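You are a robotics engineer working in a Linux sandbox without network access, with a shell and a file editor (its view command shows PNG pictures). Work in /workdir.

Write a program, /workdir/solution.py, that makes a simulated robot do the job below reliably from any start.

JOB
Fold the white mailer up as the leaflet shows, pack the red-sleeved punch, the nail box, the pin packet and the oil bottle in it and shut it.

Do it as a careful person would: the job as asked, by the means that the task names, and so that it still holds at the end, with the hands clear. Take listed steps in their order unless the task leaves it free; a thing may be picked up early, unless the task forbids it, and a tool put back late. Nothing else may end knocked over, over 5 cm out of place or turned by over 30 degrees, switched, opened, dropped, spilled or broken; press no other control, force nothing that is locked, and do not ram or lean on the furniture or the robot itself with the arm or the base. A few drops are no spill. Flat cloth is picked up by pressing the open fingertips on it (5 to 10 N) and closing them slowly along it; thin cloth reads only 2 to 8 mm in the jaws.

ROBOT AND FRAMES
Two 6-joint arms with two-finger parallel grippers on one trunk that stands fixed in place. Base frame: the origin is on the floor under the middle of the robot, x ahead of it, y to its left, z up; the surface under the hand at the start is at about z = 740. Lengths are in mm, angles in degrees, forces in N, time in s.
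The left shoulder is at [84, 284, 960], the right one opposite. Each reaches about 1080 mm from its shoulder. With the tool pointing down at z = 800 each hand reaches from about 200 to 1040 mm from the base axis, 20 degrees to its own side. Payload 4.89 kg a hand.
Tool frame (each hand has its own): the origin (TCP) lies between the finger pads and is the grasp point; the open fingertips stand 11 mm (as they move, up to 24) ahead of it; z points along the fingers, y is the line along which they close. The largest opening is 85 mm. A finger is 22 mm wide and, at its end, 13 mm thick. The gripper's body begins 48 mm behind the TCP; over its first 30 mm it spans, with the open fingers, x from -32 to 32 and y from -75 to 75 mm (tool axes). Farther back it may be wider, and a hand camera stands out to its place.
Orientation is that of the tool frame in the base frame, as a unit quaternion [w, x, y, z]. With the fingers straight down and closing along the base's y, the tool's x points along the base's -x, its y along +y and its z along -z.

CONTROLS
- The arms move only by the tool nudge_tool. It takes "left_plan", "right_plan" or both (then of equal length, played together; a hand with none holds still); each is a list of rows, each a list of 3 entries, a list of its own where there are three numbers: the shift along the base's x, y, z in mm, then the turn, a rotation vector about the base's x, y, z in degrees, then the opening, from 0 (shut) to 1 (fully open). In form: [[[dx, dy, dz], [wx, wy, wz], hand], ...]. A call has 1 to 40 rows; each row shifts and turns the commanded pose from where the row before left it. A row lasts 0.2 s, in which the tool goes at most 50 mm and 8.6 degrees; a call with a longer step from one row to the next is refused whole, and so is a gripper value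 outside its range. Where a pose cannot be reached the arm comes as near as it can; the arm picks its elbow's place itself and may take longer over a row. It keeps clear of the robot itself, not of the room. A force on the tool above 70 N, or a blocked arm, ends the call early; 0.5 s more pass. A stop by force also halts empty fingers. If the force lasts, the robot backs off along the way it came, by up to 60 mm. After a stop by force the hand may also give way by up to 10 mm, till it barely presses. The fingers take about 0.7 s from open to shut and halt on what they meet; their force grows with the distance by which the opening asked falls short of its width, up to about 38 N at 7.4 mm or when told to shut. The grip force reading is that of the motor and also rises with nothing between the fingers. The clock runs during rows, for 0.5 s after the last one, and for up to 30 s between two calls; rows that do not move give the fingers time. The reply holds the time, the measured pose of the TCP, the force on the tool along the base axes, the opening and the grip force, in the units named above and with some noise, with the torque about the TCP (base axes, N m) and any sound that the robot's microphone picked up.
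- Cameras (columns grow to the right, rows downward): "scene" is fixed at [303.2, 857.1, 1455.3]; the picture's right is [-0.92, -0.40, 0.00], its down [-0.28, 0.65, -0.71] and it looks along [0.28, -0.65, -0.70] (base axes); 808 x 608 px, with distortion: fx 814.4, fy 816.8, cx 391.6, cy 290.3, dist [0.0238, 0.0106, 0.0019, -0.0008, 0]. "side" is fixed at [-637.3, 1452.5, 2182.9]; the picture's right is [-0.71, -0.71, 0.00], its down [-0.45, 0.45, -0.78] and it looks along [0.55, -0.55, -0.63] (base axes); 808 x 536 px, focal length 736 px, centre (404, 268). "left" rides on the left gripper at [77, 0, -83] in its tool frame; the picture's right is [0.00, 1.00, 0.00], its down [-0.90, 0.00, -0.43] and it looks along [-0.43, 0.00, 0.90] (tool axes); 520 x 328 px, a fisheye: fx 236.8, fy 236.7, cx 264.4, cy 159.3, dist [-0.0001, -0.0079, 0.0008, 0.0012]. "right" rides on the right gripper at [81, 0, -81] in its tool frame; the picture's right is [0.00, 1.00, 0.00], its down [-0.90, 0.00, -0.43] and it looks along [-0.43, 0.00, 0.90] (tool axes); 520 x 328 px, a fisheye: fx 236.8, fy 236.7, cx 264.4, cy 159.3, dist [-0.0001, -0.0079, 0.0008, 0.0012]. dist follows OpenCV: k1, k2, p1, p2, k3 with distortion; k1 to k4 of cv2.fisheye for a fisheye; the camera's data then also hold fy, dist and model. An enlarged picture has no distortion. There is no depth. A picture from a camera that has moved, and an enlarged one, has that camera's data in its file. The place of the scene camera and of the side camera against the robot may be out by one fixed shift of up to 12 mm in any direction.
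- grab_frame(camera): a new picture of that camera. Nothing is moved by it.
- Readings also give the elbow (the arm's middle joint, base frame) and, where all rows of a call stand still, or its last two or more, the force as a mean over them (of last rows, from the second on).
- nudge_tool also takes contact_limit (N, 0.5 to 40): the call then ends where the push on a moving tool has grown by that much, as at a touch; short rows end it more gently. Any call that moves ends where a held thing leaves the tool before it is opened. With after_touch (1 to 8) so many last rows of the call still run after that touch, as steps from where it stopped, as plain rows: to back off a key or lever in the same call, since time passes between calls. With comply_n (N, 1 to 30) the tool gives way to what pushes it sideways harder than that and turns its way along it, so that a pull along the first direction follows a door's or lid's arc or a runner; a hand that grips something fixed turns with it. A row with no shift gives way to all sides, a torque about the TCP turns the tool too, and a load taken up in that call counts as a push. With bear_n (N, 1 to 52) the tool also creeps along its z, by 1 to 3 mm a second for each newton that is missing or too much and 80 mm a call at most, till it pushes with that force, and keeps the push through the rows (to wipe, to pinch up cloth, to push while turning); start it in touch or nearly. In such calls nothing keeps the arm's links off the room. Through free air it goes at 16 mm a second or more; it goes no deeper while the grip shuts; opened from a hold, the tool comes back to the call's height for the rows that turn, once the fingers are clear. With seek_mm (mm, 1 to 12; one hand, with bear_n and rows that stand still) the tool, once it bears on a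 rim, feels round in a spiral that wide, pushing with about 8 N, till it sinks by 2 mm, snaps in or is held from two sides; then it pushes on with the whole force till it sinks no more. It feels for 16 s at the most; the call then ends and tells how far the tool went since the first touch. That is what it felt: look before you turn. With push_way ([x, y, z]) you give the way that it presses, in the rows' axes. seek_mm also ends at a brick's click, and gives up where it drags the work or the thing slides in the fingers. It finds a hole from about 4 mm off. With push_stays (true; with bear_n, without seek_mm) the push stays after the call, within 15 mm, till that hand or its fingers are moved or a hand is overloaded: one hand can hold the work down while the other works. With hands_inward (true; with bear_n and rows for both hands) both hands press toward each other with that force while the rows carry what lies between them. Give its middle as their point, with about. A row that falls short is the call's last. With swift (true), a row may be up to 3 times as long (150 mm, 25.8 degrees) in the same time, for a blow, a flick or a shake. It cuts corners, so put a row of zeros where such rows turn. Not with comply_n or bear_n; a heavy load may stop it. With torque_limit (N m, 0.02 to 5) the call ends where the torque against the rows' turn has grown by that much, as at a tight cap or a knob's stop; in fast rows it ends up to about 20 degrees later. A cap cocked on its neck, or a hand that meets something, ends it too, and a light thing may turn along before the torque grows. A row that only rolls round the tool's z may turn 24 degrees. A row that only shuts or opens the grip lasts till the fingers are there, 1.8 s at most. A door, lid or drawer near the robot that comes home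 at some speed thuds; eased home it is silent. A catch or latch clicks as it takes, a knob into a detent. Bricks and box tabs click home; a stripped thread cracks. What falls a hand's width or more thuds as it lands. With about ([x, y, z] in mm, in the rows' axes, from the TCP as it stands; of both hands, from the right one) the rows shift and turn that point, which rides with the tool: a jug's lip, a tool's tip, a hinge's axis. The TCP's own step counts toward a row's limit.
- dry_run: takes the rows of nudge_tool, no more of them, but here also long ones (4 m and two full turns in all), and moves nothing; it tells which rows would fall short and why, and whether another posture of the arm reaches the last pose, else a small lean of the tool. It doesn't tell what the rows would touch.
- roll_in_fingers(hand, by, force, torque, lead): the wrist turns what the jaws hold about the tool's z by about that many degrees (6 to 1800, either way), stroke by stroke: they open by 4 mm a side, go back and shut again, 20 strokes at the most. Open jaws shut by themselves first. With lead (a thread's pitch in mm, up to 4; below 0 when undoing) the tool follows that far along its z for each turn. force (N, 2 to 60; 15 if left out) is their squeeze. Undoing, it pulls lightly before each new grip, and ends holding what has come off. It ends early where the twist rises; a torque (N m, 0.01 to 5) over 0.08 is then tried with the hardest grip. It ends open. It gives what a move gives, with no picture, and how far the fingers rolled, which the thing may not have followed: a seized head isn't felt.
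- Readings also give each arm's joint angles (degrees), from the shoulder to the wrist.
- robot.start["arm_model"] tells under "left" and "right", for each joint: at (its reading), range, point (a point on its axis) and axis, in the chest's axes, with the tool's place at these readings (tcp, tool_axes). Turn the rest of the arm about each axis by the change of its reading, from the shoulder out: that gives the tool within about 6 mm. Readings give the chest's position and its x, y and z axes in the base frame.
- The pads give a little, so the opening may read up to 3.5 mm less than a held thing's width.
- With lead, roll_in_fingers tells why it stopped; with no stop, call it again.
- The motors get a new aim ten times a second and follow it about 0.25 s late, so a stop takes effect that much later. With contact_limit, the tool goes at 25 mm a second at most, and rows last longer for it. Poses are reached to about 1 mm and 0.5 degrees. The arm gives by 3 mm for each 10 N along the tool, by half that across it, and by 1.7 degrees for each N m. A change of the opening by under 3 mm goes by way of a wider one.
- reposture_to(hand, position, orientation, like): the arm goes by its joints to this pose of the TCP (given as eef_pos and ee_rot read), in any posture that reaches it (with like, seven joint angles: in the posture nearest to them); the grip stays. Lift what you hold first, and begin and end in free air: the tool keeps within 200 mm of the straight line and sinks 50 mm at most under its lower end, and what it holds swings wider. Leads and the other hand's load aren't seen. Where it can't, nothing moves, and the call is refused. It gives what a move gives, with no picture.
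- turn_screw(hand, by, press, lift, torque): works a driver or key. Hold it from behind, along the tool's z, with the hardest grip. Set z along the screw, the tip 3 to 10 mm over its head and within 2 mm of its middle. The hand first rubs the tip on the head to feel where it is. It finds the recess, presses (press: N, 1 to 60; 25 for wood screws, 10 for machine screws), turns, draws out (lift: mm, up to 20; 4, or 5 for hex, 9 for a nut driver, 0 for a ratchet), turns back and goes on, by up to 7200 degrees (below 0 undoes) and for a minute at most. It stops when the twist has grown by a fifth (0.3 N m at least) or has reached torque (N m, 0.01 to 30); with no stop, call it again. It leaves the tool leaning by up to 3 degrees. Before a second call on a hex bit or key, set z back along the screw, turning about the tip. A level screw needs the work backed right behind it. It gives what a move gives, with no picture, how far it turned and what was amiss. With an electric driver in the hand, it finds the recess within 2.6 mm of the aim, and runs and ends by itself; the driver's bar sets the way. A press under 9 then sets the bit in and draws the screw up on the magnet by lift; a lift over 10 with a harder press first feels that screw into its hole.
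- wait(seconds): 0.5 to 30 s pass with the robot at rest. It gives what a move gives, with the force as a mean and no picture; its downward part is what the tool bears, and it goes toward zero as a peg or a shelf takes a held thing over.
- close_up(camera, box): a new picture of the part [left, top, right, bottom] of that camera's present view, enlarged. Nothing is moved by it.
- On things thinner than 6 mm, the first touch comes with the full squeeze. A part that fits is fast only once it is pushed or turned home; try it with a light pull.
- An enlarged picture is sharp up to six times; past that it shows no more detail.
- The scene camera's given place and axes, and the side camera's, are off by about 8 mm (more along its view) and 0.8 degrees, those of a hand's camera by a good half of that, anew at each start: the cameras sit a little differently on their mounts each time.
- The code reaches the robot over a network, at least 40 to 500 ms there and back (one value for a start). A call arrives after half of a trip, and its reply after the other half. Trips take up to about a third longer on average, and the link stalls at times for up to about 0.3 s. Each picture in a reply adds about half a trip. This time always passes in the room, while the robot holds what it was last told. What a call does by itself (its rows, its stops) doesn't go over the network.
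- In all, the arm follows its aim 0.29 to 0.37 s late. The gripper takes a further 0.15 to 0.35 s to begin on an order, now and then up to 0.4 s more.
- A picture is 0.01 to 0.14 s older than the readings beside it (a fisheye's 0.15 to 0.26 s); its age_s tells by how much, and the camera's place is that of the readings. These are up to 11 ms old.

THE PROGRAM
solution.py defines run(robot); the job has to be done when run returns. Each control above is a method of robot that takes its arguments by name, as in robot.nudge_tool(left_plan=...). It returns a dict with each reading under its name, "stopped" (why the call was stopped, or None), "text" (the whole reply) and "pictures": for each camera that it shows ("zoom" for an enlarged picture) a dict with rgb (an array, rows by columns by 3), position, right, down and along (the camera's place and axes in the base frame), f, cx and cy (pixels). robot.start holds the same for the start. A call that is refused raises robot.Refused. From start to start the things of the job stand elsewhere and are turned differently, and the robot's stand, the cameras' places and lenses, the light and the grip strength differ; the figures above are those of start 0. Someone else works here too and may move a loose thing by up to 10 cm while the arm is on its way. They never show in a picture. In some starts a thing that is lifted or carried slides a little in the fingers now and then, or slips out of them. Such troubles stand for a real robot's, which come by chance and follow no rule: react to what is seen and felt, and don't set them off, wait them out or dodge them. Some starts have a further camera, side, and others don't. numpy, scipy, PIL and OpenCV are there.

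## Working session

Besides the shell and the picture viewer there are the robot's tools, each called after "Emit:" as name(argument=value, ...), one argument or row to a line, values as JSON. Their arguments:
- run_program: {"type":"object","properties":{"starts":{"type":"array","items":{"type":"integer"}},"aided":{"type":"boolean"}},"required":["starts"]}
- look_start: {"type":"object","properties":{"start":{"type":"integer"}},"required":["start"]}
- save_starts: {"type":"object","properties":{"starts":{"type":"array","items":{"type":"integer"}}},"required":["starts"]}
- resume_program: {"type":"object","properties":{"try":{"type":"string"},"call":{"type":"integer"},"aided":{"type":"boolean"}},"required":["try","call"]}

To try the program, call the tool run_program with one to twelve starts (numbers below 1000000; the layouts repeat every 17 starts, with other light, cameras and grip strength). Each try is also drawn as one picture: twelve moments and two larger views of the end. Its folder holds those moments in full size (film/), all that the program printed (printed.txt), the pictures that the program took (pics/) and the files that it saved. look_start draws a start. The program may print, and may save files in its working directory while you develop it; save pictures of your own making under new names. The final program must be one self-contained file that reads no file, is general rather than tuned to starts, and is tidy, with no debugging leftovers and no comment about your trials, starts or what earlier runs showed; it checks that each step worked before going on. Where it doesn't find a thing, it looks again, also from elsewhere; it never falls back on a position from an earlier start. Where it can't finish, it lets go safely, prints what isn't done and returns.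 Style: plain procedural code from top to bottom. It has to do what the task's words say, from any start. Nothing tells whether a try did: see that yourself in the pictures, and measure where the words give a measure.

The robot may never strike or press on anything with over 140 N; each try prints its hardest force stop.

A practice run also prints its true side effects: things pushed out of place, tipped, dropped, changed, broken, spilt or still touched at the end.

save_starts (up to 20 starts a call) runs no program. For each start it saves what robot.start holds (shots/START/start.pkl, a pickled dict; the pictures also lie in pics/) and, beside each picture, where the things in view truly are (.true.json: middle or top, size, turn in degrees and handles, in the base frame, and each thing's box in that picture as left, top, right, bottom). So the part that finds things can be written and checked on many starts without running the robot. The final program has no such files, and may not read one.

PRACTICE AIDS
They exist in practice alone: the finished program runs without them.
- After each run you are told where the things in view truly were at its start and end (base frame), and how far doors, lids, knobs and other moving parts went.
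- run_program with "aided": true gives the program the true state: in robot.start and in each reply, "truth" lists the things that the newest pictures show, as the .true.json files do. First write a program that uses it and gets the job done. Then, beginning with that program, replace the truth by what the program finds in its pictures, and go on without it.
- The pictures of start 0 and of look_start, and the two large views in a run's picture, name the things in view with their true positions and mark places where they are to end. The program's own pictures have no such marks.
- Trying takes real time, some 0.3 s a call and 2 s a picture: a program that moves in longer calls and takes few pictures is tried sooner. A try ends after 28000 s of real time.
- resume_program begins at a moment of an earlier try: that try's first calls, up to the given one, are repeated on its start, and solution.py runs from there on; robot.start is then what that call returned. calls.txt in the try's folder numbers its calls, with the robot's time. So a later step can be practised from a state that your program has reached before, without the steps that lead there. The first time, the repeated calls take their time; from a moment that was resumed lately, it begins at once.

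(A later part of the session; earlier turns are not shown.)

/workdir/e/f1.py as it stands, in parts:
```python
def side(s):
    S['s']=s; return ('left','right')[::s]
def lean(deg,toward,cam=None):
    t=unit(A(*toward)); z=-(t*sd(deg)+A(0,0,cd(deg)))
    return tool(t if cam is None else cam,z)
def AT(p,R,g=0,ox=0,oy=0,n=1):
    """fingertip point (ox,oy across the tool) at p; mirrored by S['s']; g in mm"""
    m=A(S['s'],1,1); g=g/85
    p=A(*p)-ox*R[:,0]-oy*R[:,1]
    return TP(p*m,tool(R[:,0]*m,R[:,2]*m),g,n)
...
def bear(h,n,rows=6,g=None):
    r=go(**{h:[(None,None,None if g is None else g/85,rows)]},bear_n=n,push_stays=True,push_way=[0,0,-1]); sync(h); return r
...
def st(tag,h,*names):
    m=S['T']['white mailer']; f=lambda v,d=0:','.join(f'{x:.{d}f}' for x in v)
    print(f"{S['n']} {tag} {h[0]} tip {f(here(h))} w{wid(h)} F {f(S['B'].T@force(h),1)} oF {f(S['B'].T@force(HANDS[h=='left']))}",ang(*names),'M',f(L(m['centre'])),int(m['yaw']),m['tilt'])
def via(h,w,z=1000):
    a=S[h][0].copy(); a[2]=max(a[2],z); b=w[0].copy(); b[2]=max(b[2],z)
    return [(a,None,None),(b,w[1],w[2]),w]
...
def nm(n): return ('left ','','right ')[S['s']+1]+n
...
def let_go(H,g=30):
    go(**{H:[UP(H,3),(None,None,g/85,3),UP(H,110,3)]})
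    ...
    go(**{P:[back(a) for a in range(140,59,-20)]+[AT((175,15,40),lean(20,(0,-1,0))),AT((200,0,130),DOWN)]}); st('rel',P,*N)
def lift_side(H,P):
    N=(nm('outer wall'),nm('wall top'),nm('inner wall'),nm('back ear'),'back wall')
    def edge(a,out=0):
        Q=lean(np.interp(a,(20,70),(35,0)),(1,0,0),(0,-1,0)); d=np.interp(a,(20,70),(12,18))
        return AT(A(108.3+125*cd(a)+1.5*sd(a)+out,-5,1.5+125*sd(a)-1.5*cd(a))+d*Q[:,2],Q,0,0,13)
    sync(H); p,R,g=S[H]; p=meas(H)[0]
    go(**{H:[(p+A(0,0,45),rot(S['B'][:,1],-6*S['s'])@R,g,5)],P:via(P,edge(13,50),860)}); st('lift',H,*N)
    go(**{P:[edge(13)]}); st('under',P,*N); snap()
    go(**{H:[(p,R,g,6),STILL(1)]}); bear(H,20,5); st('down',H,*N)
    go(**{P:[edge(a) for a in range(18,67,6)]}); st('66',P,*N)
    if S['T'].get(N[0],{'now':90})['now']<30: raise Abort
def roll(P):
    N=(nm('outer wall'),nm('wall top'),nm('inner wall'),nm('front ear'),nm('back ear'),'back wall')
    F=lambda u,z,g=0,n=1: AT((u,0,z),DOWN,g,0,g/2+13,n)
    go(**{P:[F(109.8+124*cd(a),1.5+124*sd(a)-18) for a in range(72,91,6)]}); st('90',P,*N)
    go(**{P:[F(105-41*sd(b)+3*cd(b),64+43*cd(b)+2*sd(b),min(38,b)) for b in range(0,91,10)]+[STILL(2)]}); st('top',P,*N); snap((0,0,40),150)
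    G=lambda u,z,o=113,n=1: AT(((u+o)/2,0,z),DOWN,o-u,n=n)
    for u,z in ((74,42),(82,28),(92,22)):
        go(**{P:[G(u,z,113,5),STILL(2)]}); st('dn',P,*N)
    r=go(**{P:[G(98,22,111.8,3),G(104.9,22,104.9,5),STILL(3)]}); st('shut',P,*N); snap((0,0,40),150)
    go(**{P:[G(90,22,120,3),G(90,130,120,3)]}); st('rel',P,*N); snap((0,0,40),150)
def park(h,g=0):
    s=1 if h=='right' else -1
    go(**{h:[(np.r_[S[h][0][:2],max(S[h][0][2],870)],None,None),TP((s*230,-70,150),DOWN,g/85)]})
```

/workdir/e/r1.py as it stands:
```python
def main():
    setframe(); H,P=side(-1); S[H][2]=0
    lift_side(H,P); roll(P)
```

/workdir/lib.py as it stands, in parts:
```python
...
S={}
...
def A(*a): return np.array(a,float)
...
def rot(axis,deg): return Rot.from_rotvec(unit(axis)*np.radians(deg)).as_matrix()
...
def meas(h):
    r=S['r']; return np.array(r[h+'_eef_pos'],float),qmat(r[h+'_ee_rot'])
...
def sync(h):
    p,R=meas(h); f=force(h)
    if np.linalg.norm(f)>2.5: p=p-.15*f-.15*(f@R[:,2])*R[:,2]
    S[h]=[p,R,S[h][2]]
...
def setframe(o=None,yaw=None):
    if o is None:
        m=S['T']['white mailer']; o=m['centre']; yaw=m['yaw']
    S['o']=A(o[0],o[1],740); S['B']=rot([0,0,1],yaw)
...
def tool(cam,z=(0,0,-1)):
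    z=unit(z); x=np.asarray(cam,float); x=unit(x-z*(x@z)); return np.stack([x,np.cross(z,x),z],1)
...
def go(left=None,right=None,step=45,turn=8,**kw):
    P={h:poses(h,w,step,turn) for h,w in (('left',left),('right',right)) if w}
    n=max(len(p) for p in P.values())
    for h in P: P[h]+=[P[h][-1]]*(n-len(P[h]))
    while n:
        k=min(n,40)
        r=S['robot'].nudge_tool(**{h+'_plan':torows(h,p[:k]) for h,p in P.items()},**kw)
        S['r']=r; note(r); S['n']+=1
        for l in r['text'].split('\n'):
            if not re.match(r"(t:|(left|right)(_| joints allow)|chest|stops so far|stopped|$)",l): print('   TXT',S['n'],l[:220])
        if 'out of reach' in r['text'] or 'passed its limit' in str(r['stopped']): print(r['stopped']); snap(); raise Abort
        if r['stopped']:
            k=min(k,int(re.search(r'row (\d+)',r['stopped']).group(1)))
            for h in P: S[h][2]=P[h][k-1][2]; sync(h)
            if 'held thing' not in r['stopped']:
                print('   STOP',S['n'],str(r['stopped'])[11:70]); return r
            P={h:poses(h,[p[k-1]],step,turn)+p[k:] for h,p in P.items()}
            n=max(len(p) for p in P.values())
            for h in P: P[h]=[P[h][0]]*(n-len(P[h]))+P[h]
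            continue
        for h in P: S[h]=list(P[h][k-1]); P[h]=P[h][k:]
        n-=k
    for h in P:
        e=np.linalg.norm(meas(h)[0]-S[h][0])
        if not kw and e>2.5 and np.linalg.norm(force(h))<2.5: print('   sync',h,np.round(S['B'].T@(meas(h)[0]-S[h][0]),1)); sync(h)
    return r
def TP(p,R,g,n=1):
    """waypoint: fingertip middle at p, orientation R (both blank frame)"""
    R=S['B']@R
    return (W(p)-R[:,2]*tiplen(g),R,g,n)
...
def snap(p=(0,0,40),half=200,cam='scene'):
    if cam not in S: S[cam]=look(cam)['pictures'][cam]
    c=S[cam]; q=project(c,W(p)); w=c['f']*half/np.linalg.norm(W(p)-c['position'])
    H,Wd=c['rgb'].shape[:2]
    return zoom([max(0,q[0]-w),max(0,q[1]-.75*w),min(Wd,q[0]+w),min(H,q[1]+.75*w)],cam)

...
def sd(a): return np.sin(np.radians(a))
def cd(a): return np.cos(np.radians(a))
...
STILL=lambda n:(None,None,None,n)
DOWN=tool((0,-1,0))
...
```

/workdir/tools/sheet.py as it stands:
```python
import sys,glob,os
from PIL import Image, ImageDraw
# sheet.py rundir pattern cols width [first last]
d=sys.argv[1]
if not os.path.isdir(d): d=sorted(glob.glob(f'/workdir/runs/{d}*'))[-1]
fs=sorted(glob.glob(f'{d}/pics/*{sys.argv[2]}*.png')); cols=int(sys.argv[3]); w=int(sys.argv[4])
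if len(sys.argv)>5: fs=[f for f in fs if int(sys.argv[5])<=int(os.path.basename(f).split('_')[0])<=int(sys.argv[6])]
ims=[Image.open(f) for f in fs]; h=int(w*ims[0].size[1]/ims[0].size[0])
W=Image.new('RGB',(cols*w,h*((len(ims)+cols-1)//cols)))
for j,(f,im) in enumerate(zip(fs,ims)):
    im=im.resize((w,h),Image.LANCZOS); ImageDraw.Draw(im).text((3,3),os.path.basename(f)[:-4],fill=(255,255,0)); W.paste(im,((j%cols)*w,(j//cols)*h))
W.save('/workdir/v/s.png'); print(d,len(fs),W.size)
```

View /workdir/v/s.png

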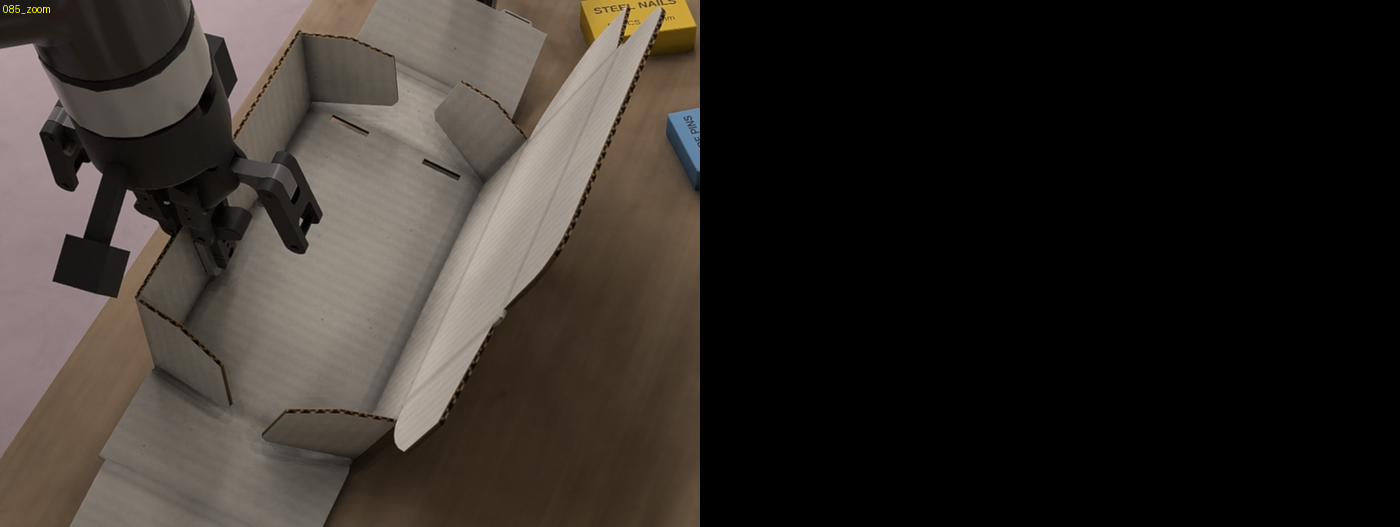

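```bash
cd /workdir && python3 - <<'E'
s=open('e/f1.py').read()
a=s.index('def lift_side'); b=s.index('def park')
s=s[:a]+'''def lift_side(H,P):
    N=(nm('outer wall'),nm('wall top'),nm('inner wall'),nm('back ear'),'back wall')
    Q=lean(45,(0,-1,0))
    def edge(a,out=0):
        v=np.interp(a,(30,70),(-52,-38))
        return AT((108.3+47*cd(a)+1.5*sd(a),v-out,1.5+47*sd(a)-1.5*cd(a)-np.interp(a,(30,70),(4,0))),Q,0,-11,np.interp(a,(20,50),(8,13)))
    sync(H); p,R,g=S[H]; p=meas(H)[0]
    go(**{H:[(p+A(0,0,40),R,g,5)],P:via(P,edge(27,40),860)}); st('lift',H,*N)
    go(**{P:[edge(27)]}); st('under',P,*N); snap()
    go(**{H:[(p,R,g,6),STILL(1)]}); bear(H,20,5); st('down',H,*N)
    go(**{P:[edge(a) for a in range(33,64,6)]}); st('63',P,*N)
    go(**{P:[edge(a) for a in range(69,94,6)]+[STILL(15)]}); st('93',P,*N); snap()
    go(**{P:[edge(a) for a in range(84,53,-6)]+[edge(54,45),AT((235,-80,100),DOWN),AT((235,0,80),DOWN)]}); st('rel',P,*N)
    if S['T'].get(N[0],{'now':90})['now']<30: raise Abort
def roll(P):
    N=(nm('outer wall'),nm('wall top'),nm('inner wall'),nm('front ear'),nm('back ear'),'back wall')
    F=lambda u,z,g=0,n=1: AT((u,0,z),DOWN,g,0,g/2+13,n)
    go(**{P:[F(200,72),F(160,88,n=4),F(130,100,n=3),F(110,104,n=3)]}); st('90',P,*N)
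    go(**{P:[F(105-41*sd(b)+3*cd(b),64+43*cd(b)+2*sd(b),min(38,b)) for b in range(0,91,10)]+[STILL(2)]}); st('top',P,*N); snap((0,0,40),150)
    G=lambda u,z,o=113,n=1: AT(((u+o)/2,0,z),DOWN,o-u,n=n)
    for u,z in ((74,42),(82,28),(92,22)):
        go(**{P:[G(u,z,113,5),STILL(2)]}); st('dn',P,*N); snap((0,0,40),150)
    r=go(**{P:[G(98,22,111.8,3),G(104.9,22,104.9,5),STILL(3)]}); st('shut',P,*N); snap((0,0,40),150)
    go(**{P:[G(90,22,120,3),G(90,130,120,3)]}); st('rel',P,*N); snap((0,0,40),150)
'''+s[b:]
open('e/f1.py','w').write(s)
E
./mk e/f1.py e/r1.py; python3 tools/mock.py 'H,P=side(SG); wall_pinch(H,-45); lift_side(H,P); roll(P)' 579,50,1 560,-40,1 560,-40,-1 560,50,-1
```

```text
== 579,50,1 16 calls
   3 low cam 6 lift_side:277 right row 9 q=[33, 44, 137, 221, 113, 25]
   4 low cam 6 lift_side:278 right row 0 q=[30, 44, 133, 218, 111, 22]
== 560,-40,1 16 calls
   3 curl lift_side:277 right row 6 q=[20, 22, 152, 217, 104, 14]
   3 low cam 6 lift_side:277 right row 9 q=[20, 48, 149, 240, 104, 14]
   4 low cam 6 lift_side:278 right row 0 q=[17, 46, 144, 234, 102, 13]
== 560,-40,-1 16 calls
   3 low cam 6 lift_side:277 left row 9 q=[33, 44, 140, 224, 113, 25]
   4 low cam 6 lift_side:278 left row 0 q=[30, 44, 136, 221, 111, 22]
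== 560,50,-1 16 calls
   3 curl lift_side:277 left row 6 q=[18, 22, 153, 219, 103, 13]
   3 low cam 6 lift_side:277 left row 9 q=[18, 49, 150, 242, 103, 13]
   4 low cam 6 lift_side:278 left row 0 q=[16, 47, 145, 236, 101, 11]
   9 curl lift_side:282 left row 7 q=[15, 31, 150, 218, 99, 12]
```

Emit:
resume_program(
  try="029_start13",
  call=56,
  aided=true,
)

```text
start 13: the program ran to its end; ended at 221 s after 10 calls; force stops 0; side effects: set box front is still touched; picture: runs/031_start13/film.png
truly, at the start (base frame, mm): white mailer middle [678.0, -26.0, 741.0], turned -70.0 degrees; red-sleeved punch middle [560.0, -279.0, 762.0], turned -135.0 degrees; white mailer inside top [682.0, -25.0, 743.0], turned -70.0 degrees; nail box middle [677.0, 343.0, 751.0], turned 31.0 degrees; pin packet middle [753.0, 247.0, 749.0], turned 126.0 degrees; oil bottle middle [860.0, 235.0, 749.0], turned 138.0 degrees; white mailer front wall middle [594.0, -57.0, 741.0], turned to 0.0 degrees (shut 90.0, open 0.0); white mailer right front ear middle [640.0, -179.0, 741.0], turned to -0.0 degrees (shut 90.0, open 0.0); punch rest middle [560.0, -279.0, 745.0], turned -135.0 degrees; white mailer right outer wall middle [726.0, -156.0, 741.0], turned to -0.0 degrees (shut 90.0, open 0.0); white mailer left front ear middle [550.0, 67.0, 741.0], turned to -0.0 degrees (shut 90.0, open 0.0); white mailer right wall top middle [738.0, -188.0, 741.0], turned to 0.0 degrees (shut 90.0, open 0.0); white mailer right inner wall middle [749.0, -220.0, 741.0], turned to 0.0 degrees (shut 90.0, open 0.0); leaflet middle [934.0, 509.0, 873.0], turned -91.0 degrees; white mailer left outer wall middle [630.0, 105.0, 741.0], turned to -0.0 degrees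 (shut 90.0, open 0.0); white mailer back wall middle [762.0, 5.0, 741.0], turned to -0.0 degrees (shut 90.0, open 0.0)
truly, at the end (base frame, mm): white mailer middle [584.0, 52.0, 742.0], turned -91.0 degrees; red-sleeved punch middle [560.0, -279.0, 762.0], turned -135.0 degrees; white mailer inside top [588.0, 52.0, 743.0], turned -91.0 degrees; nail box middle [677.0, 343.0, 751.0], turned 31.0 degrees; pin packet middle [753.0, 247.0, 749.0], turned 126.0 degrees; oil bottle middle [860.0, 235.0, 749.0], turned 138.0 degrees; white mailer front wall middle [525.0, 53.0, 772.0], turned to 89.2 degrees (shut 90.0, open 0.0); white mailer right front ear middle [548.0, -59.0, 771.0], turned to 74.8 degrees (shut 90.0, open 0.0); white mailer left inner wall middle [588.0, 258.0, 747.0], turned to 0.4 degrees (shut 90.0, open 0.0); white mailer left wall top middle [588.0, 225.0, 745.0], turned to -0.5 degrees (shut 90.0, open 0.0); white mailer right outer wall middle [582.0, -87.0, 742.0], turned to 0.8 degrees (shut 90.0, open 0.0); white mailer right back ear middle [624.0, -63.0, 776.0], turned to 68.9 degrees (shut 90.0, open 0.0); white mailer back wall middle [651.0, 51.0, 771.0], turned to 76.4 degrees (shut 90.0, open 0.0); white mailer left outer wall middle [587.0, 191.0, 743.0], turned to 3.1 degrees (shut 90.0, open 0.0); white mailer left front ear middle [553.0, 160.0, 771.0], turned to 85.0 degrees (shut 90.0, open 0.0); white mailer left back ear middle [630.0, 167.0, 775.0], turned to 64.3 degrees (shut 90.0, open 0.0)
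truly, parts that move: white mailer front wall turns from 90 (shut) to 0 (open) degrees: 0 at the start, 0 to 0 on the way, 0 at the end; white mailer right front ear turns from 90 (shut) to 0 (open) degrees: -0 at the start, -0 to -0 on the way, -0 at the end; white mailer right outer wall turns from 90 (shut) to 0 (open) degrees: -0 at the start, -0 to -0 on the way, -0 at the end; white mailer left front ear turns from 90 (shut) to 0 (open) degrees: -0 at the start, -0 to -0 on the way, -0 at the end; white mailer right wall top turns from 90 (shut) to 0 (open) degrees: 0 at the start, 0 to 0 on the way, 0 at the end; white mailer right inner wall turns from 90 (shut) to 0 (open) degrees: 0 at the start, 0 to 0 on the way, 0 at the end; white mailer left outer wall turns from 90 (shut) to 0 (open) degrees: -0 at the start, -0 to -0 on the way, -0 at the end; white mailer back wall turns from 90 (shut) to 0 (open) degrees: -0 at the start, -0 to -0 on the way, -0 at the end
```

```bash
cd /workdir && ./lg && python3 tools/sheet.py 031 '*zoom' 3 600
```

```text
031_start13 08:32
   sync left [ 0.6 -2.5  1.8]
1 lift r tip 33,-61,46 w2.6 F 0.0,0.5,-0.1 oF -1,0,0 low=0.3 lwt=-0.5 liw=0.5 lbe=64.2? bw=78.1 M 1,-4,20 -90 18
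2 under l tip -160,-60,11 w0.1 F 0.2,0.3,0.4 oF 0,0,-1 low=0.3 lwt=-0.5 liw=0.5 lbe=64.2 bw=77.9 M 1,-4,20 -90 18
6 down r tip 30,-58,8 w3.1 F -0.6,0.7,19.0 oF 1,0,1 low=3.1 lwt=-0.5 liw=0.4 lbe=64.3 bw=76.4 M 0,2,2 -91 0
   sync left [ 0.6  3.1 -1.1]
7 63 l tip -143,-45,33 w0.1 F 1.3,-0.6,0.5 oF -1,2,19 low=3.1 lwt=-0.5 liw=0.4 lbe=64.3 bw=76.4 M 0,2,2 -91 0
   sync left [ 1.2 -1.9  1.1]
8 93 l tip -119,-48,42 w0.1 F -0.4,-0.2,-0.4 oF -1,1,18 low=3.1 lwt=-0.5 liw=0.4 lbe=64.3 bw=76.4 M 0,1,2 -91 0
   sync left [-2.4  0.9  3. ]
10 rel l tip -237,1,83 w0.1 F -0.0,-0.6,-0.1 oF 1,-1,21 low=3.1 lwt=-0.5 liw=0.4 lbe=64.3 bw=76.4 M 0,1,2 -91 0
ABORT 10
/workdir/runs/031_start13 2 (1800, 452)
```

View /workdir/v/s.png

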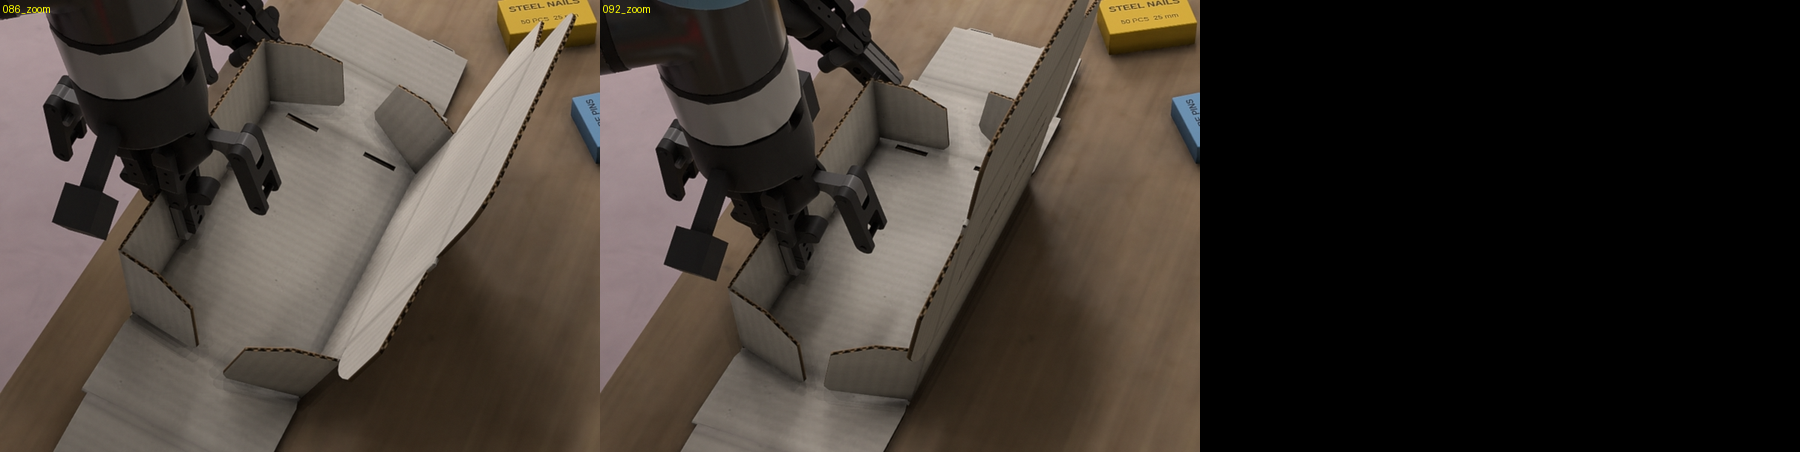

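```bash
cd /workdir && python3 - <<'E'
s=open('lib.py').read()
a=s.index("    for h in P:\n        e=np"); b=s.index("    return r\ndef TP")
s=s[:a]+s[b:]
open('lib.py','w').write(s)
s=open('e/f1.py').read()
a=s.index('def lift_side'); b=s.index('def roll')
s=s[:a]+'''def lift_side(H,P):
    N=(nm('outer wall'),nm('wall top'),nm('inner wall'),nm('back ear'),'back wall')
    def edge(a,out=0):
        Q=lean(np.clip(73-a,0,55),(1,0,0),(-1,0,1))
        return AT(A(108.3+125*cd(a)+1.5*sd(a)+out,np.interp(a,(20,60),(-25,0)),1.5+125*sd(a)-1.5*cd(a))+22*Q[:,2],Q,0,11)
    sync(H); p,R,g=S[H]; p=meas(H)[0]
    go(**{H:[(p+A(0,0,65),R,g,5)],P:via(P,edge(17,50),860)}); st('lift',H,*N)
    go(**{P:[edge(17)]}); st('under',P,*N); snap()
    go(**{H:[(p,R,g,8),STILL(1)]}); bear(H,20,5); st('down',H,*N)
    go(**{P:[edge(a) for a in range(22,43,5)]}); st('42',P,*N)
    go(**{P:[edge(a) for a in range(47,73,5)]}); st('72',P,*N); snap()
    if S['T'].get(N[0],{'now':90})['now']<30: raise Abort
    u=109.8+125*cd(72)+16
    go(**{P:[AT((u,0,100),tool((-1,-1,0))),AT((u-3,0,100),DOWN)]}); st('turn',P,*N)
'''+s[b:]
s=s.replace("[F(200,72),F(160,88,n=4),F(130,100,n=3),F(110,104,n=3)]","[F(130,102,n=3),F(110,104,n=3)]")
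open('e/f1.py','w').write(s)
E
./mk e/f1.py e/r1.py; python3 tools/mock.py 'H,P=side(SG); wall_pinch(H,-45); lift_side(H,P); roll(P)' 579,50,1 560,-40,1 560,-40,-1 560,50,-1
```

```text
== 579,50,1 16 calls
== 560,-40,1 16 calls
== 560,-40,-1 16 calls
== 560,50,-1 16 calls
```

Emit:
resume_program(
  try="029_start13",
  call=56,
  aided=true,
)

```text
start 13: the program ran to its end; ended at 217 s after 9 calls; force stops 0; side effects: set box front is still touched; picture: runs/032_start13/film.png
truly, at the start (base frame, mm): white mailer middle [678.0, -26.0, 741.0], turned -70.0 degrees; red-sleeved punch middle [560.0, -279.0, 762.0], turned -135.0 degrees; white mailer inside top [682.0, -25.0, 743.0], turned -70.0 degrees; nail box middle [677.0, 343.0, 751.0], turned 31.0 degrees; pin packet middle [753.0, 247.0, 749.0], turned 126.0 degrees; oil bottle middle [860.0, 235.0, 749.0], turned 138.0 degrees; white mailer front wall middle [594.0, -57.0, 741.0], turned to 0.0 degrees (shut 90.0, open 0.0); white mailer right front ear middle [640.0, -179.0, 741.0], turned to -0.0 degrees (shut 90.0, open 0.0); punch rest middle [560.0, -279.0, 745.0], turned -135.0 degrees; white mailer right outer wall middle [726.0, -156.0, 741.0], turned to -0.0 degrees (shut 90.0, open 0.0); white mailer left front ear middle [550.0, 67.0, 741.0], turned to -0.0 degrees (shut 90.0, open 0.0); white mailer right wall top middle [738.0, -188.0, 741.0], turned to 0.0 degrees (shut 90.0, open 0.0); white mailer right inner wall middle [749.0, -220.0, 741.0], turned to 0.0 degrees (shut 90.0, open 0.0); leaflet middle [934.0, 509.0, 873.0], turned -91.0 degrees; white mailer left outer wall middle [630.0, 105.0, 741.0], turned to -0.0 degrees (shut 90.0, open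 0.0); white mailer back wall middle [762.0, 5.0, 741.0], turned to -0.0 degrees (shut 90.0, open 0.0)
truly, at the end (base frame, mm): white mailer middle [583.0, 51.0, 742.0], turned -91.0 degrees; red-sleeved punch middle [560.0, -279.0, 762.0], turned -135.0 degrees; white mailer inside top [587.0, 51.0, 743.0], turned -91.0 degrees; nail box middle [677.0, 343.0, 751.0], turned 31.0 degrees; pin packet middle [753.0, 247.0, 749.0], turned 126.0 degrees; oil bottle middle [860.0, 235.0, 749.0], turned 138.0 degrees; white mailer front wall middle [524.0, 51.0, 772.0], turned to 89.6 degrees (shut 90.0, open 0.0); white mailer right front ear middle [547.0, -61.0, 771.0], turned to 74.8 degrees (shut 90.0, open 0.0); white mailer left lid wing middle [677.0, 169.0, 856.0], turned to 0.0 degrees (shut 90.0, open 0.0); white mailer left back ear middle [629.0, 166.0, 776.0], turned to 64.3 degrees (shut 90.0, open 0.0); white mailer left front ear middle [551.0, 161.0, 771.0], turned to 78.7 degrees (shut 90.0, open 0.0); white mailer left inner wall middle [586.0, 253.0, 762.0], turned to -1.1 degrees (shut 90.0, open 0.0); white mailer left wall top middle [585.0, 223.0, 748.0], turned to 20.6 degrees (shut 90.0, open 0.0); white mailer left outer wall middle [585.0, 189.0, 744.0], turned to 4.9 degrees (shut 90.0, open 0.0); white mailer right outer wall middle [581.0, -88.0, 742.0], turned to 0.1 degrees (shut 90.0, open 0.0); white mailer right back ear middle [625.0, -64.0, 776.0], turned to 68.9 degrees (shut 90.0, open 0.0)
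truly, parts that move: white mailer front wall turns from 90 (shut) to 0 (open) degrees: 0 at the start, 0 to 0 on the way, 0 at the end; white mailer right front ear turns from 90 (shut) to 0 (open) degrees: -0 at the start, -0 to -0 on the way, -0 at the end; white mailer right outer wall turns from 90 (shut) to 0 (open) degrees: -0 at the start, -0 to -0 on the way, -0 at the end; white mailer left front ear turns from 90 (shut) to 0 (open) degrees: -0 at the start, -0 to -0 on the way, -0 at the end; white mailer right wall top turns from 90 (shut) to 0 (open) degrees: 0 at the start, 0 to 0 on the way, 0 at the end; white mailer right inner wall turns from 90 (shut) to 0 (open) degrees: 0 at the start, 0 to 0 on the way, 0 at the end; white mailer left outer wall turns from 90 (shut) to 0 (open) degrees: -0 at the start, -0 to -0 on the way, -0 at the end; white mailer back wall turns from 90 (shut) to 0 (open) degrees: -0 at the start, -0 to -0 on the way, -0 at the end
```

```bash
cd /workdir && ./lg && python3 tools/sheet.py 032 '*zoom' 3 600
```

```text
032_start13 08:34
1 lift r tip 33,-61,72 w2.6 F 0.0,0.4,-0.3 oF -1,0,0 low=0.3 lwt=-0.5 liw=0.5 lbe=64.2? bw=74.6 M 1,-10,33 -90 31
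2 under l tip -218,-28,18 w0.1 F 0.1,0.3,0.1 oF 0,1,-1 low=2.2 lwt=0.7 liw=0.6 lbe=64.2 bw=74.5 M 1,-10,33 -90 31
6 down r tip 33,-61,9 w2.6 F 1.8,-4.9,19.6 oF -0,-0,-0 low=11.6 lwt=6.7 liw=5.9 lbe=64.3 bw=73.5 M 1,-1,2 -90 0
7 42 l tip -202,-11,61 w0.1 F -1.2,-1.7,-1.9 oF 1,-3,20 low=22.7 lwt=22.8 liw=13.0 lbe=64.3 bw=73.5 M 1,-0,1 -91 0
8 72 l tip -157,-3,101 w0.1 F 0.6,-0.0,0.0 oF 0,-4,21 low=4.9 lwt=20.6 liw=-1.1 lbe=64.3 bw=73.5? M 1,-0,2 -91 0
ABORT 9
/workdir/runs/032_start13 2 (1800, 452)
```

View /workdir/v/s.png

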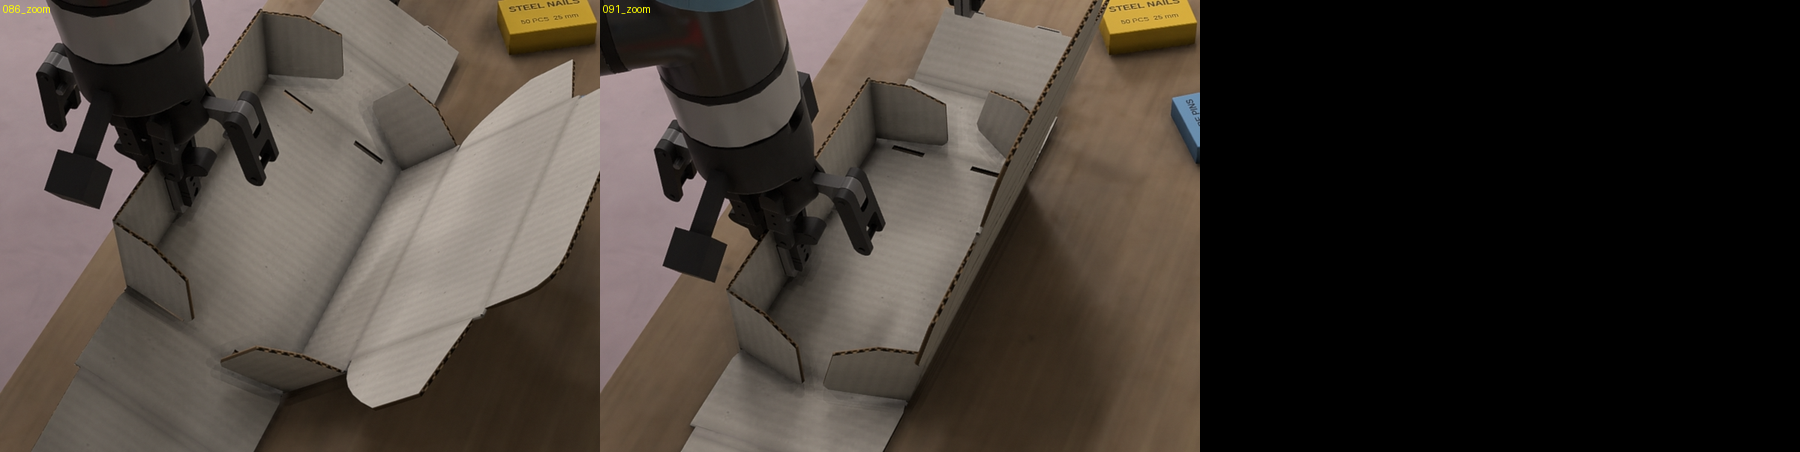

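```bash
cd /workdir && python3 - <<'E'
s=open('e/f1.py').read()
a=s.index('def lift_side'); b=s.index('def roll')
s=s[:a]+'''def lift_side(H,P):
    N=(nm('outer wall'),nm('wall top'),nm('inner wall'),nm('front ear'),nm('back ear'),'back wall')
    E=lambda u,z,t=55,n=1: AT((u,-20,z),lean(t,(1,0,0),(-1,0,1)),0,11,n=n)
    sync(H); p,R,g=S[H]; p=meas(H)[0]
    go(**{H:[(p+A(0,0,20),rot(S['B'][:,1],-7*S['s'])@R,g,5)],P:via(P,E(255,22),860)}); st('lift',H,*N)
    go(**{P:[E(205,22)]}); st('under',P,*N); snap()
    go(**{H:[(p,R,g,6),STILL(1)]}); bear(H,20,5); st('down',H,*N)
    for u,z,t in ((198,48,55),(178,47,55),(152,46,52),(130,50,48),(111,52,45)):
        go(**{P:[E(u,z,t,5),STILL(1)]}); st('e',P,*N)
    snap()
    if S['T'].get(N[0],{'now':90})['now']<30: raise Abort
    go(**{P:[E(113,85,20),AT((132,-10,98),tool((-1,-1,0))),AT((130,0,100),DOWN)]}); st('turn',P,*N)
'''+s[b:]
s=s.replace("[F(130,102,n=3),F(110,104,n=3)]","[F(110,104,n=3)]")
open('e/f1.py','w').write(s)
E
./mk e/f1.py e/r1.py; python3 tools/mock.py 'H,P=side(SG); wall_pinch(H,-45); lift_side(H,P); roll(P)' 579,50,1 560,-40,1 560,-40,-1 560,50,-1
```

```text
== 579,50,1 19 calls
== 560,-40,1 19 calls
== 560,-40,-1 19 calls
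== 560,50,-1 19 calls
```

Emit:
resume_program(
  try="029_start13",
  call=56,
  aided=true,
)

```text
start 13: the program ran to its end; ended at 247 s after 26 calls; force stops 0; side effects: set box front is still touched; picture: runs/033_start13/film.png
truly, at the start (base frame, mm): white mailer middle [678.0, -26.0, 741.0], turned -70.0 degrees; red-sleeved punch middle [560.0, -279.0, 762.0], turned -135.0 degrees; white mailer inside top [682.0, -25.0, 743.0], turned -70.0 degrees; nail box middle [677.0, 343.0, 751.0], turned 31.0 degrees; pin packet middle [753.0, 247.0, 749.0], turned 126.0 degrees; oil bottle middle [860.0, 235.0, 749.0], turned 138.0 degrees; white mailer front wall middle [594.0, -57.0, 741.0], turned to 0.0 degrees (shut 90.0, open 0.0); white mailer right front ear middle [640.0, -179.0, 741.0], turned to -0.0 degrees (shut 90.0, open 0.0); punch rest middle [560.0, -279.0, 745.0], turned -135.0 degrees; white mailer right outer wall middle [726.0, -156.0, 741.0], turned to -0.0 degrees (shut 90.0, open 0.0); white mailer left front ear middle [550.0, 67.0, 741.0], turned to -0.0 degrees (shut 90.0, open 0.0); white mailer right wall top middle [738.0, -188.0, 741.0], turned to 0.0 degrees (shut 90.0, open 0.0); white mailer right inner wall middle [749.0, -220.0, 741.0], turned to 0.0 degrees (shut 90.0, open 0.0); leaflet middle [934.0, 509.0, 873.0], turned -91.0 degrees; white mailer left outer wall middle [630.0, 105.0, 741.0], turned to -0.0 degrees (shut 90.0, open 0.0); white mailer back wall middle [762.0, 5.0, 741.0], turned to -0.0 degrees (shut 90.0, open 0.0)
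truly, at the end (base frame, mm): white mailer middle [583.0, 53.0, 742.0], turned -90.0 degrees; red-sleeved punch middle [560.0, -279.0, 762.0], turned -135.0 degrees; white mailer inside top [587.0, 53.0, 743.0], turned -90.0 degrees; nail box middle [677.0, 343.0, 751.0], turned 31.0 degrees; pin packet middle [753.0, 247.0, 749.0], turned 126.0 degrees; oil bottle middle [860.0, 235.0, 749.0], turned 138.0 degrees; white mailer front wall middle [524.0, 53.0, 772.0], turned to 89.3 degrees (shut 90.0, open 0.0); white mailer right front ear middle [550.0, -59.0, 771.0], turned to 74.8 degrees (shut 90.0, open 0.0); white mailer left lid wing middle [660.0, 173.0, 860.0], turned to 0.0 degrees (shut 90.0, open 0.0); white mailer left inner wall middle [583.0, 173.0, 809.0], turned to 68.3 degrees (shut 90.0, open 0.0); white mailer left wall top middle [583.0, 200.0, 793.0], turned to 34.8 degrees (shut 90.0, open 0.0); white mailer right outer wall middle [584.0, -86.0, 742.0], turned to 0.8 degrees (shut 90.0, open 0.0); white mailer right back ear middle [623.0, -61.0, 774.0], turned to 68.9 degrees (shut 90.0, open 0.0); white mailer back wall middle [647.0, 53.0, 772.0], turned to 81.1 degrees (shut 90.0, open 0.0); white mailer left back ear middle [621.0, 162.0, 774.0], turned to 80.2 degrees (shut 90.0, open 0.0); white mailer lid middle [660.0, 53.0, 859.0], turned to 0.6 degrees (shut 90.0, open 0.0)
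truly, parts that move: white mailer front wall turns from 90 (shut) to 0 (open) degrees: 0 at the start, 0 to 0 on the way, 0 at the end; white mailer right front ear turns from 90 (shut) to 0 (open) degrees: -0 at the start, -0 to -0 on the way, -0 at the end; white mailer right outer wall turns from 90 (shut) to 0 (open) degrees: -0 at the start, -0 to -0 on the way, -0 at the end; white mailer left front ear turns from 90 (shut) to 0 (open) degrees: -0 at the start, -0 to -0 on the way, -0 at the end; white mailer right wall top turns from 90 (shut) to 0 (open) degrees: 0 at the start, 0 to 0 on the way, 0 at the end; white mailer right inner wall turns from 90 (shut) to 0 (open) degrees: 0 at the start, 0 to 0 on the way, 0 at the end; white mailer left outer wall turns from 90 (shut) to 0 (open) degrees: -0 at the start, -0 to -0 on the way, -0 at the end; white mailer back wall turns from 90 (shut) to 0 (open) degrees: -0 at the start, -0 to -0 on the way, -0 at the end
```

```bash
cd /workdir && ./lg && python3 tools/sheet.py 033 '*zoom' 3 600
```

```text
033_start13 08:38
1 lift r tip 30,-61,27 w2.6 F -0.3,0.4,0.0 oF -1,0,0 low=0.1 lwt=-0.5 liw=0.5 lfe=75.7 lbe=64.2? bw=79.9 M -3,-1,19 -90 7
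2 under l tip -214,-23,16 w0.1 F -4.5,0.9,0.8 oF 5,0,-0 low=1.0 lwt=1.5 liw=1.4 lfe=75.7 lbe=64.3 bw=79.9 M -1,-1,18 -90 7
6 down r tip 31,-59,8 w2.6 F 2.4,-2.3,18.5 oF -1,-0,-1 low=12.5 lwt=6.8 liw=6.0 lfe=75.7 lbe=64.3 bw=79.5 M -1,0,2 -90 0
7 e l tip -204,-21,41 w0.1 F -0.3,-0.5,0.1 oF 3,-5,19 low=21.5 lwt=11.0 liw=8.9 lfe=77.1 lbe=64.3 bw=79.5 M -1,0,1 -90 0
8 e l tip -183,-20,40 w0.1 F -1.9,-0.7,0.4 oF 2,-4,21 low=32.8 lwt=7.7 liw=6.4 lfe=83.8 lbe=66.6 bw=77.4 M -1,0,2 -90 0
9 e l tip -158,-21,39 w0.1 F -0.3,0.5,-1.3 oF 2,-3,21 low=49.2 lwt=0.8 liw=1.1 lfe=86.3 lbe=75.2 bw=76.0 M -1,0,2 -90 0
10 e l tip -139,-20,48 w0.1 F -6.5,0.3,11.8 oF 1,-2,20 low=69.2 lwt=0.8 liw=1.0 lfe=88.0 lbe=82.9 bw=76.0? M -1,0,1 -90 0
11 e l tip -120,-19,46 w0.1 F -1.6,0.9,-0.2 oF 2,-3,19 low=89.4 lwt=0.7 liw=0.9 lfe=89.5 lbe=89.4 bw=76.0? M -1,0,2 -90 0
13 turn l tip -129,-1,103 w0.1 F 0.2,0.8,0.2 oF 3,-2,19 low=84.5 lwt=3.7 liw=3.3 lfe=89.5 lbe=87.8 bw=76.0? M -1,0,2 -90 0
14 90 l tip -122,-1,109 w0.1 F -0.5,-0.1,-0.3 oF 2,-2,20 low=87.6 lwt=4.1 liw=3.5 lfe=89.5 lbe=88.8 bw=76.0? M -1,0,2 -90 0
15 top l tip -95,1,70 w38.2 F -0.0,-0.3,2.4 oF 1,-1,19 low=88.9 lwt=68.4 liw=15.6 lfe=90.1 lbe=96.8 bw=76.0? M -1,0,1 -90 0
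17 dn l tip -91,-1,45 w39.9 F -0.4,1.2,3.5 oF 1,-0,21 low=89.9 lwt=55.3 liw=69.9 lfe=90.1 lbe=93.9 bw=77.2 M -1,0,1 -90 0
19 dn l tip -97,0,32 w31.5 F 1.6,0.4,3.5 oF 1,-1,20 low=88.6 lwt=49.5 liw=95.7 lfe=90.1 lbe=89.1 bw=77.8 M -1,0,1 -90 0
21 dn l tip -99,-1,30 w23.7 F 7.9,-3.2,8.9 oF 1,0,19 low=89.2 lwt=47.3 liw=109.1 lfe=90.1 lbe=89.3 bw=78.5 M -1,0,1 -90 0
23 shut l tip -103,-0,26 w15.2 F 4.8,-0.7,6.0 oF -0,-0,19 low=89.8 lwt=53.8 liw=116.4 lfe=89.5 lbe=89.6 bw=80.4 M -1,0,1 -90 0
25 rel l tip -100,1,133 w29.7 F -0.1,0.2,-0.3 oF 1,0,19 low=90.0? lwt=34.8 liw=68.3 lfe=89.6? lbe=80.2 bw=81.1 M -1,0,2 -90 0
/workdir/runs/033_start13 8 (1800, 1356)
```

View /workdir/v/s.png

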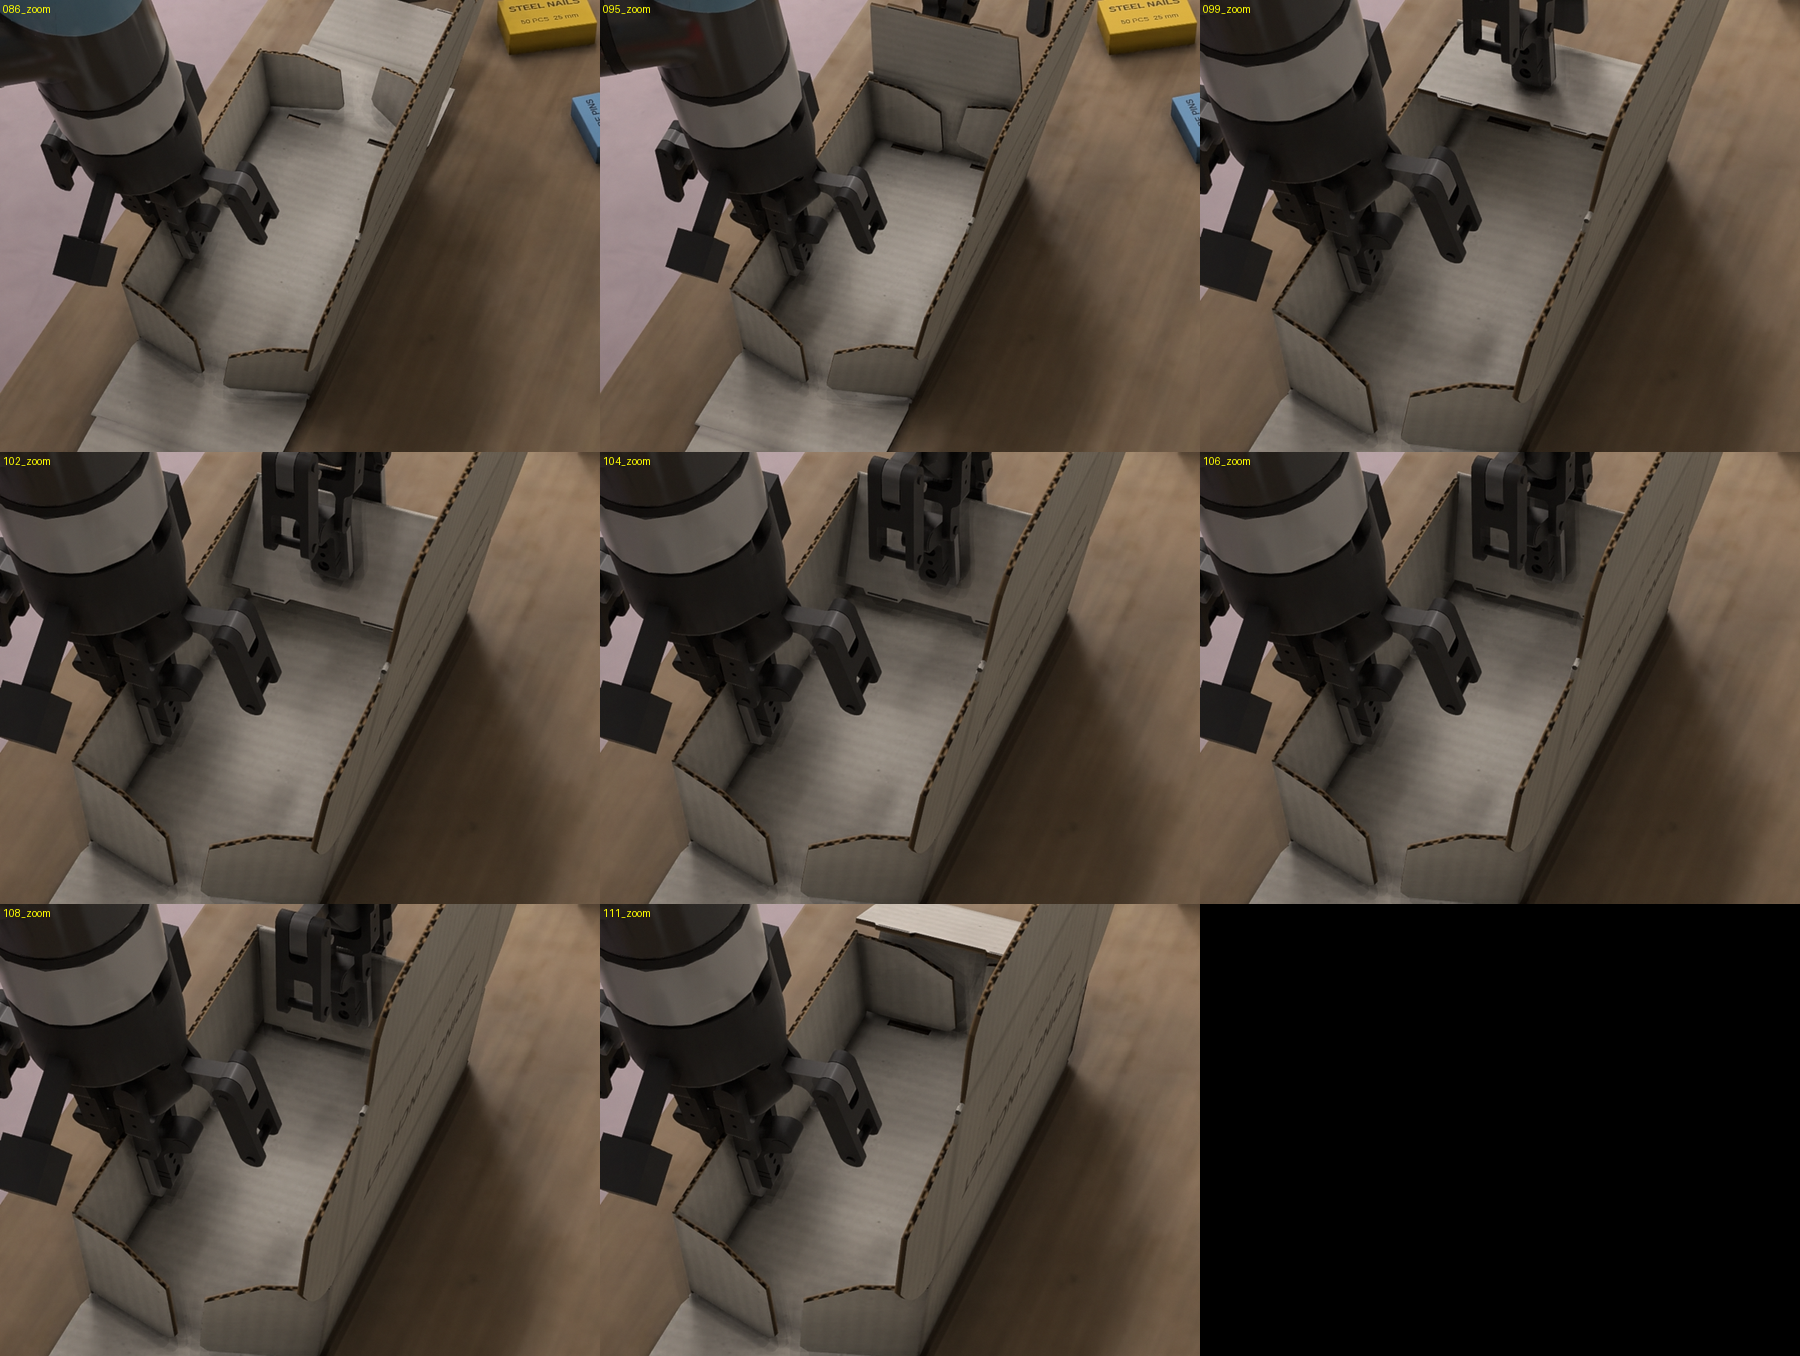

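```bash
cd /workdir
python3 - <<'E'
s=open('e/f1.py').read()
a=s.index('def lift_side'); b=s.index('def park')
s=s[:a]+'''def lift_side(H,P,axis=-45):
    N=(nm('outer wall'),nm('wall top'),nm('inner wall'),nm('front ear'),nm('back ear'),'back wall')
    E=lambda u,z,t=55,n=1: AT((u,-15,z),lean(t,(1,0,0),(-1,0,1)),0,11,n=n)
    arc=lambda a: E(108.3+70*cd(a)+1.5*sd(a),1.5+70*sd(a)-1.5*cd(a),np.interp(a,(35,90),(55,35)))
    sync(H); p,R,g=S[H]; p=meas(H)[0]
    go(**{H:[(p+A(0,0,27),rot(S['B'][:,1],-7*S['s'])@R,g,5)],P:via(P,E(255,21),860)}); st('lift',H,*N)
    go(**{P:[E(207,21)]}); st('under',P,*N)
    go(**{H:[(p,R,g,6),STILL(1)]}); bear(H,20,5); st('down',H,*N)
    go(**{P:[E(198,48,55,5),E(178,47,55,4)]+[arc(a) for a in range(42,67,4)]}); st('66',P,*N)
    go(**{P:[arc(a) for a in range(70,91,5)]+[STILL(10)]}); st('90',P,*N)
    if S['T'].get(N[0],{'now':90})['now']<30: raise Abort
    go(**{P:[E(160,70,35),E(240,85,30),AT((245,-15,90),tool((-1,-1,0))),AT((245,0,80),DOWN)]}); st('turn',P,*N)
def ear_hold(H):
    N=('back wall',)
    R=lambda t: lean(t,(0,-1,0))
    go(**{H:via(H,AT((-114,15,100),R(10),46),880)+[AT((-114,30,16),R(8),46,n=4),AT((-105.5,30,16),R(8),0,n=6),STILL(3)]}); st('ear',H,*N)
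    go(**{H:[AT((-105.5,27,8),R(18),0,n=4)]}); bear(H,20,6); st('ear',H,*N)
def roll(P):
    N=(nm('outer wall'),nm('wall top'),nm('inner wall'),nm('front ear'),nm('back ear'),'back wall')
    F=lambda u,z,g=0,n=1: AT((u,0,z),DOWN,g,0,g/2+13,n)
    go(**{P:[F(200,66),F(160,80,n=4),F(130,98,n=3),F(110,104,n=3)]}); st('90',P,*N)
    go(**{P:[F(105-41*sd(b)+3*cd(b),64+43*cd(b)+2*sd(b),min(38,b)) for b in range(0,91,10)]+[STILL(2)]}); st('top',P,*N); snap((0,0,40),150)
    G=lambda u,z,o=113,n=1: AT(((u+o)/2,0,z),DOWN,o-u,n=n)
    for u,z in ((74,42),(82,32),(92,28)):
        go(**{P:[G(u,z,113,5),STILL(2)]}); st('dn',P,*N)
    r=go(**{P:[G(98,26,111.8,3),G(104.9,24,104.9,5),STILL(3)]}); st('shut',P,*N); snap((0,0,40),150)
    go(**{P:[G(104.9,14,104.9,5),STILL(1)]}); st('drag',P,*N)
    go(**{P:[G(90,18,120,3),G(90,130,120,3)]}); st('rel',P,*N); snap((0,0,40),150)
'''+s[b:]
open('e/f1.py','w').write(s)
E
cat > e/r1.py <<'E'
def main():
    setframe(); H,P=side(-1); S[H][2]=0
    lift_side(H,P); let_go(H); setframe(); ear_hold(H); setframe(); roll(P)
E
./mk e/f1.py e/r1.py; python3 tools/mock.py 'H,P=side(SG); wall_pinch(H,-45); lift_side(H,P); let_go(H); ear_hold(H); roll(P)' 579,50,1 560,-40,1 560,-40,-1 560,50,-1
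```

```text
== 579,50,1 21 calls
== 560,-40,1 21 calls
== 560,-40,-1 21 calls
== 560,50,-1 21 calls
```

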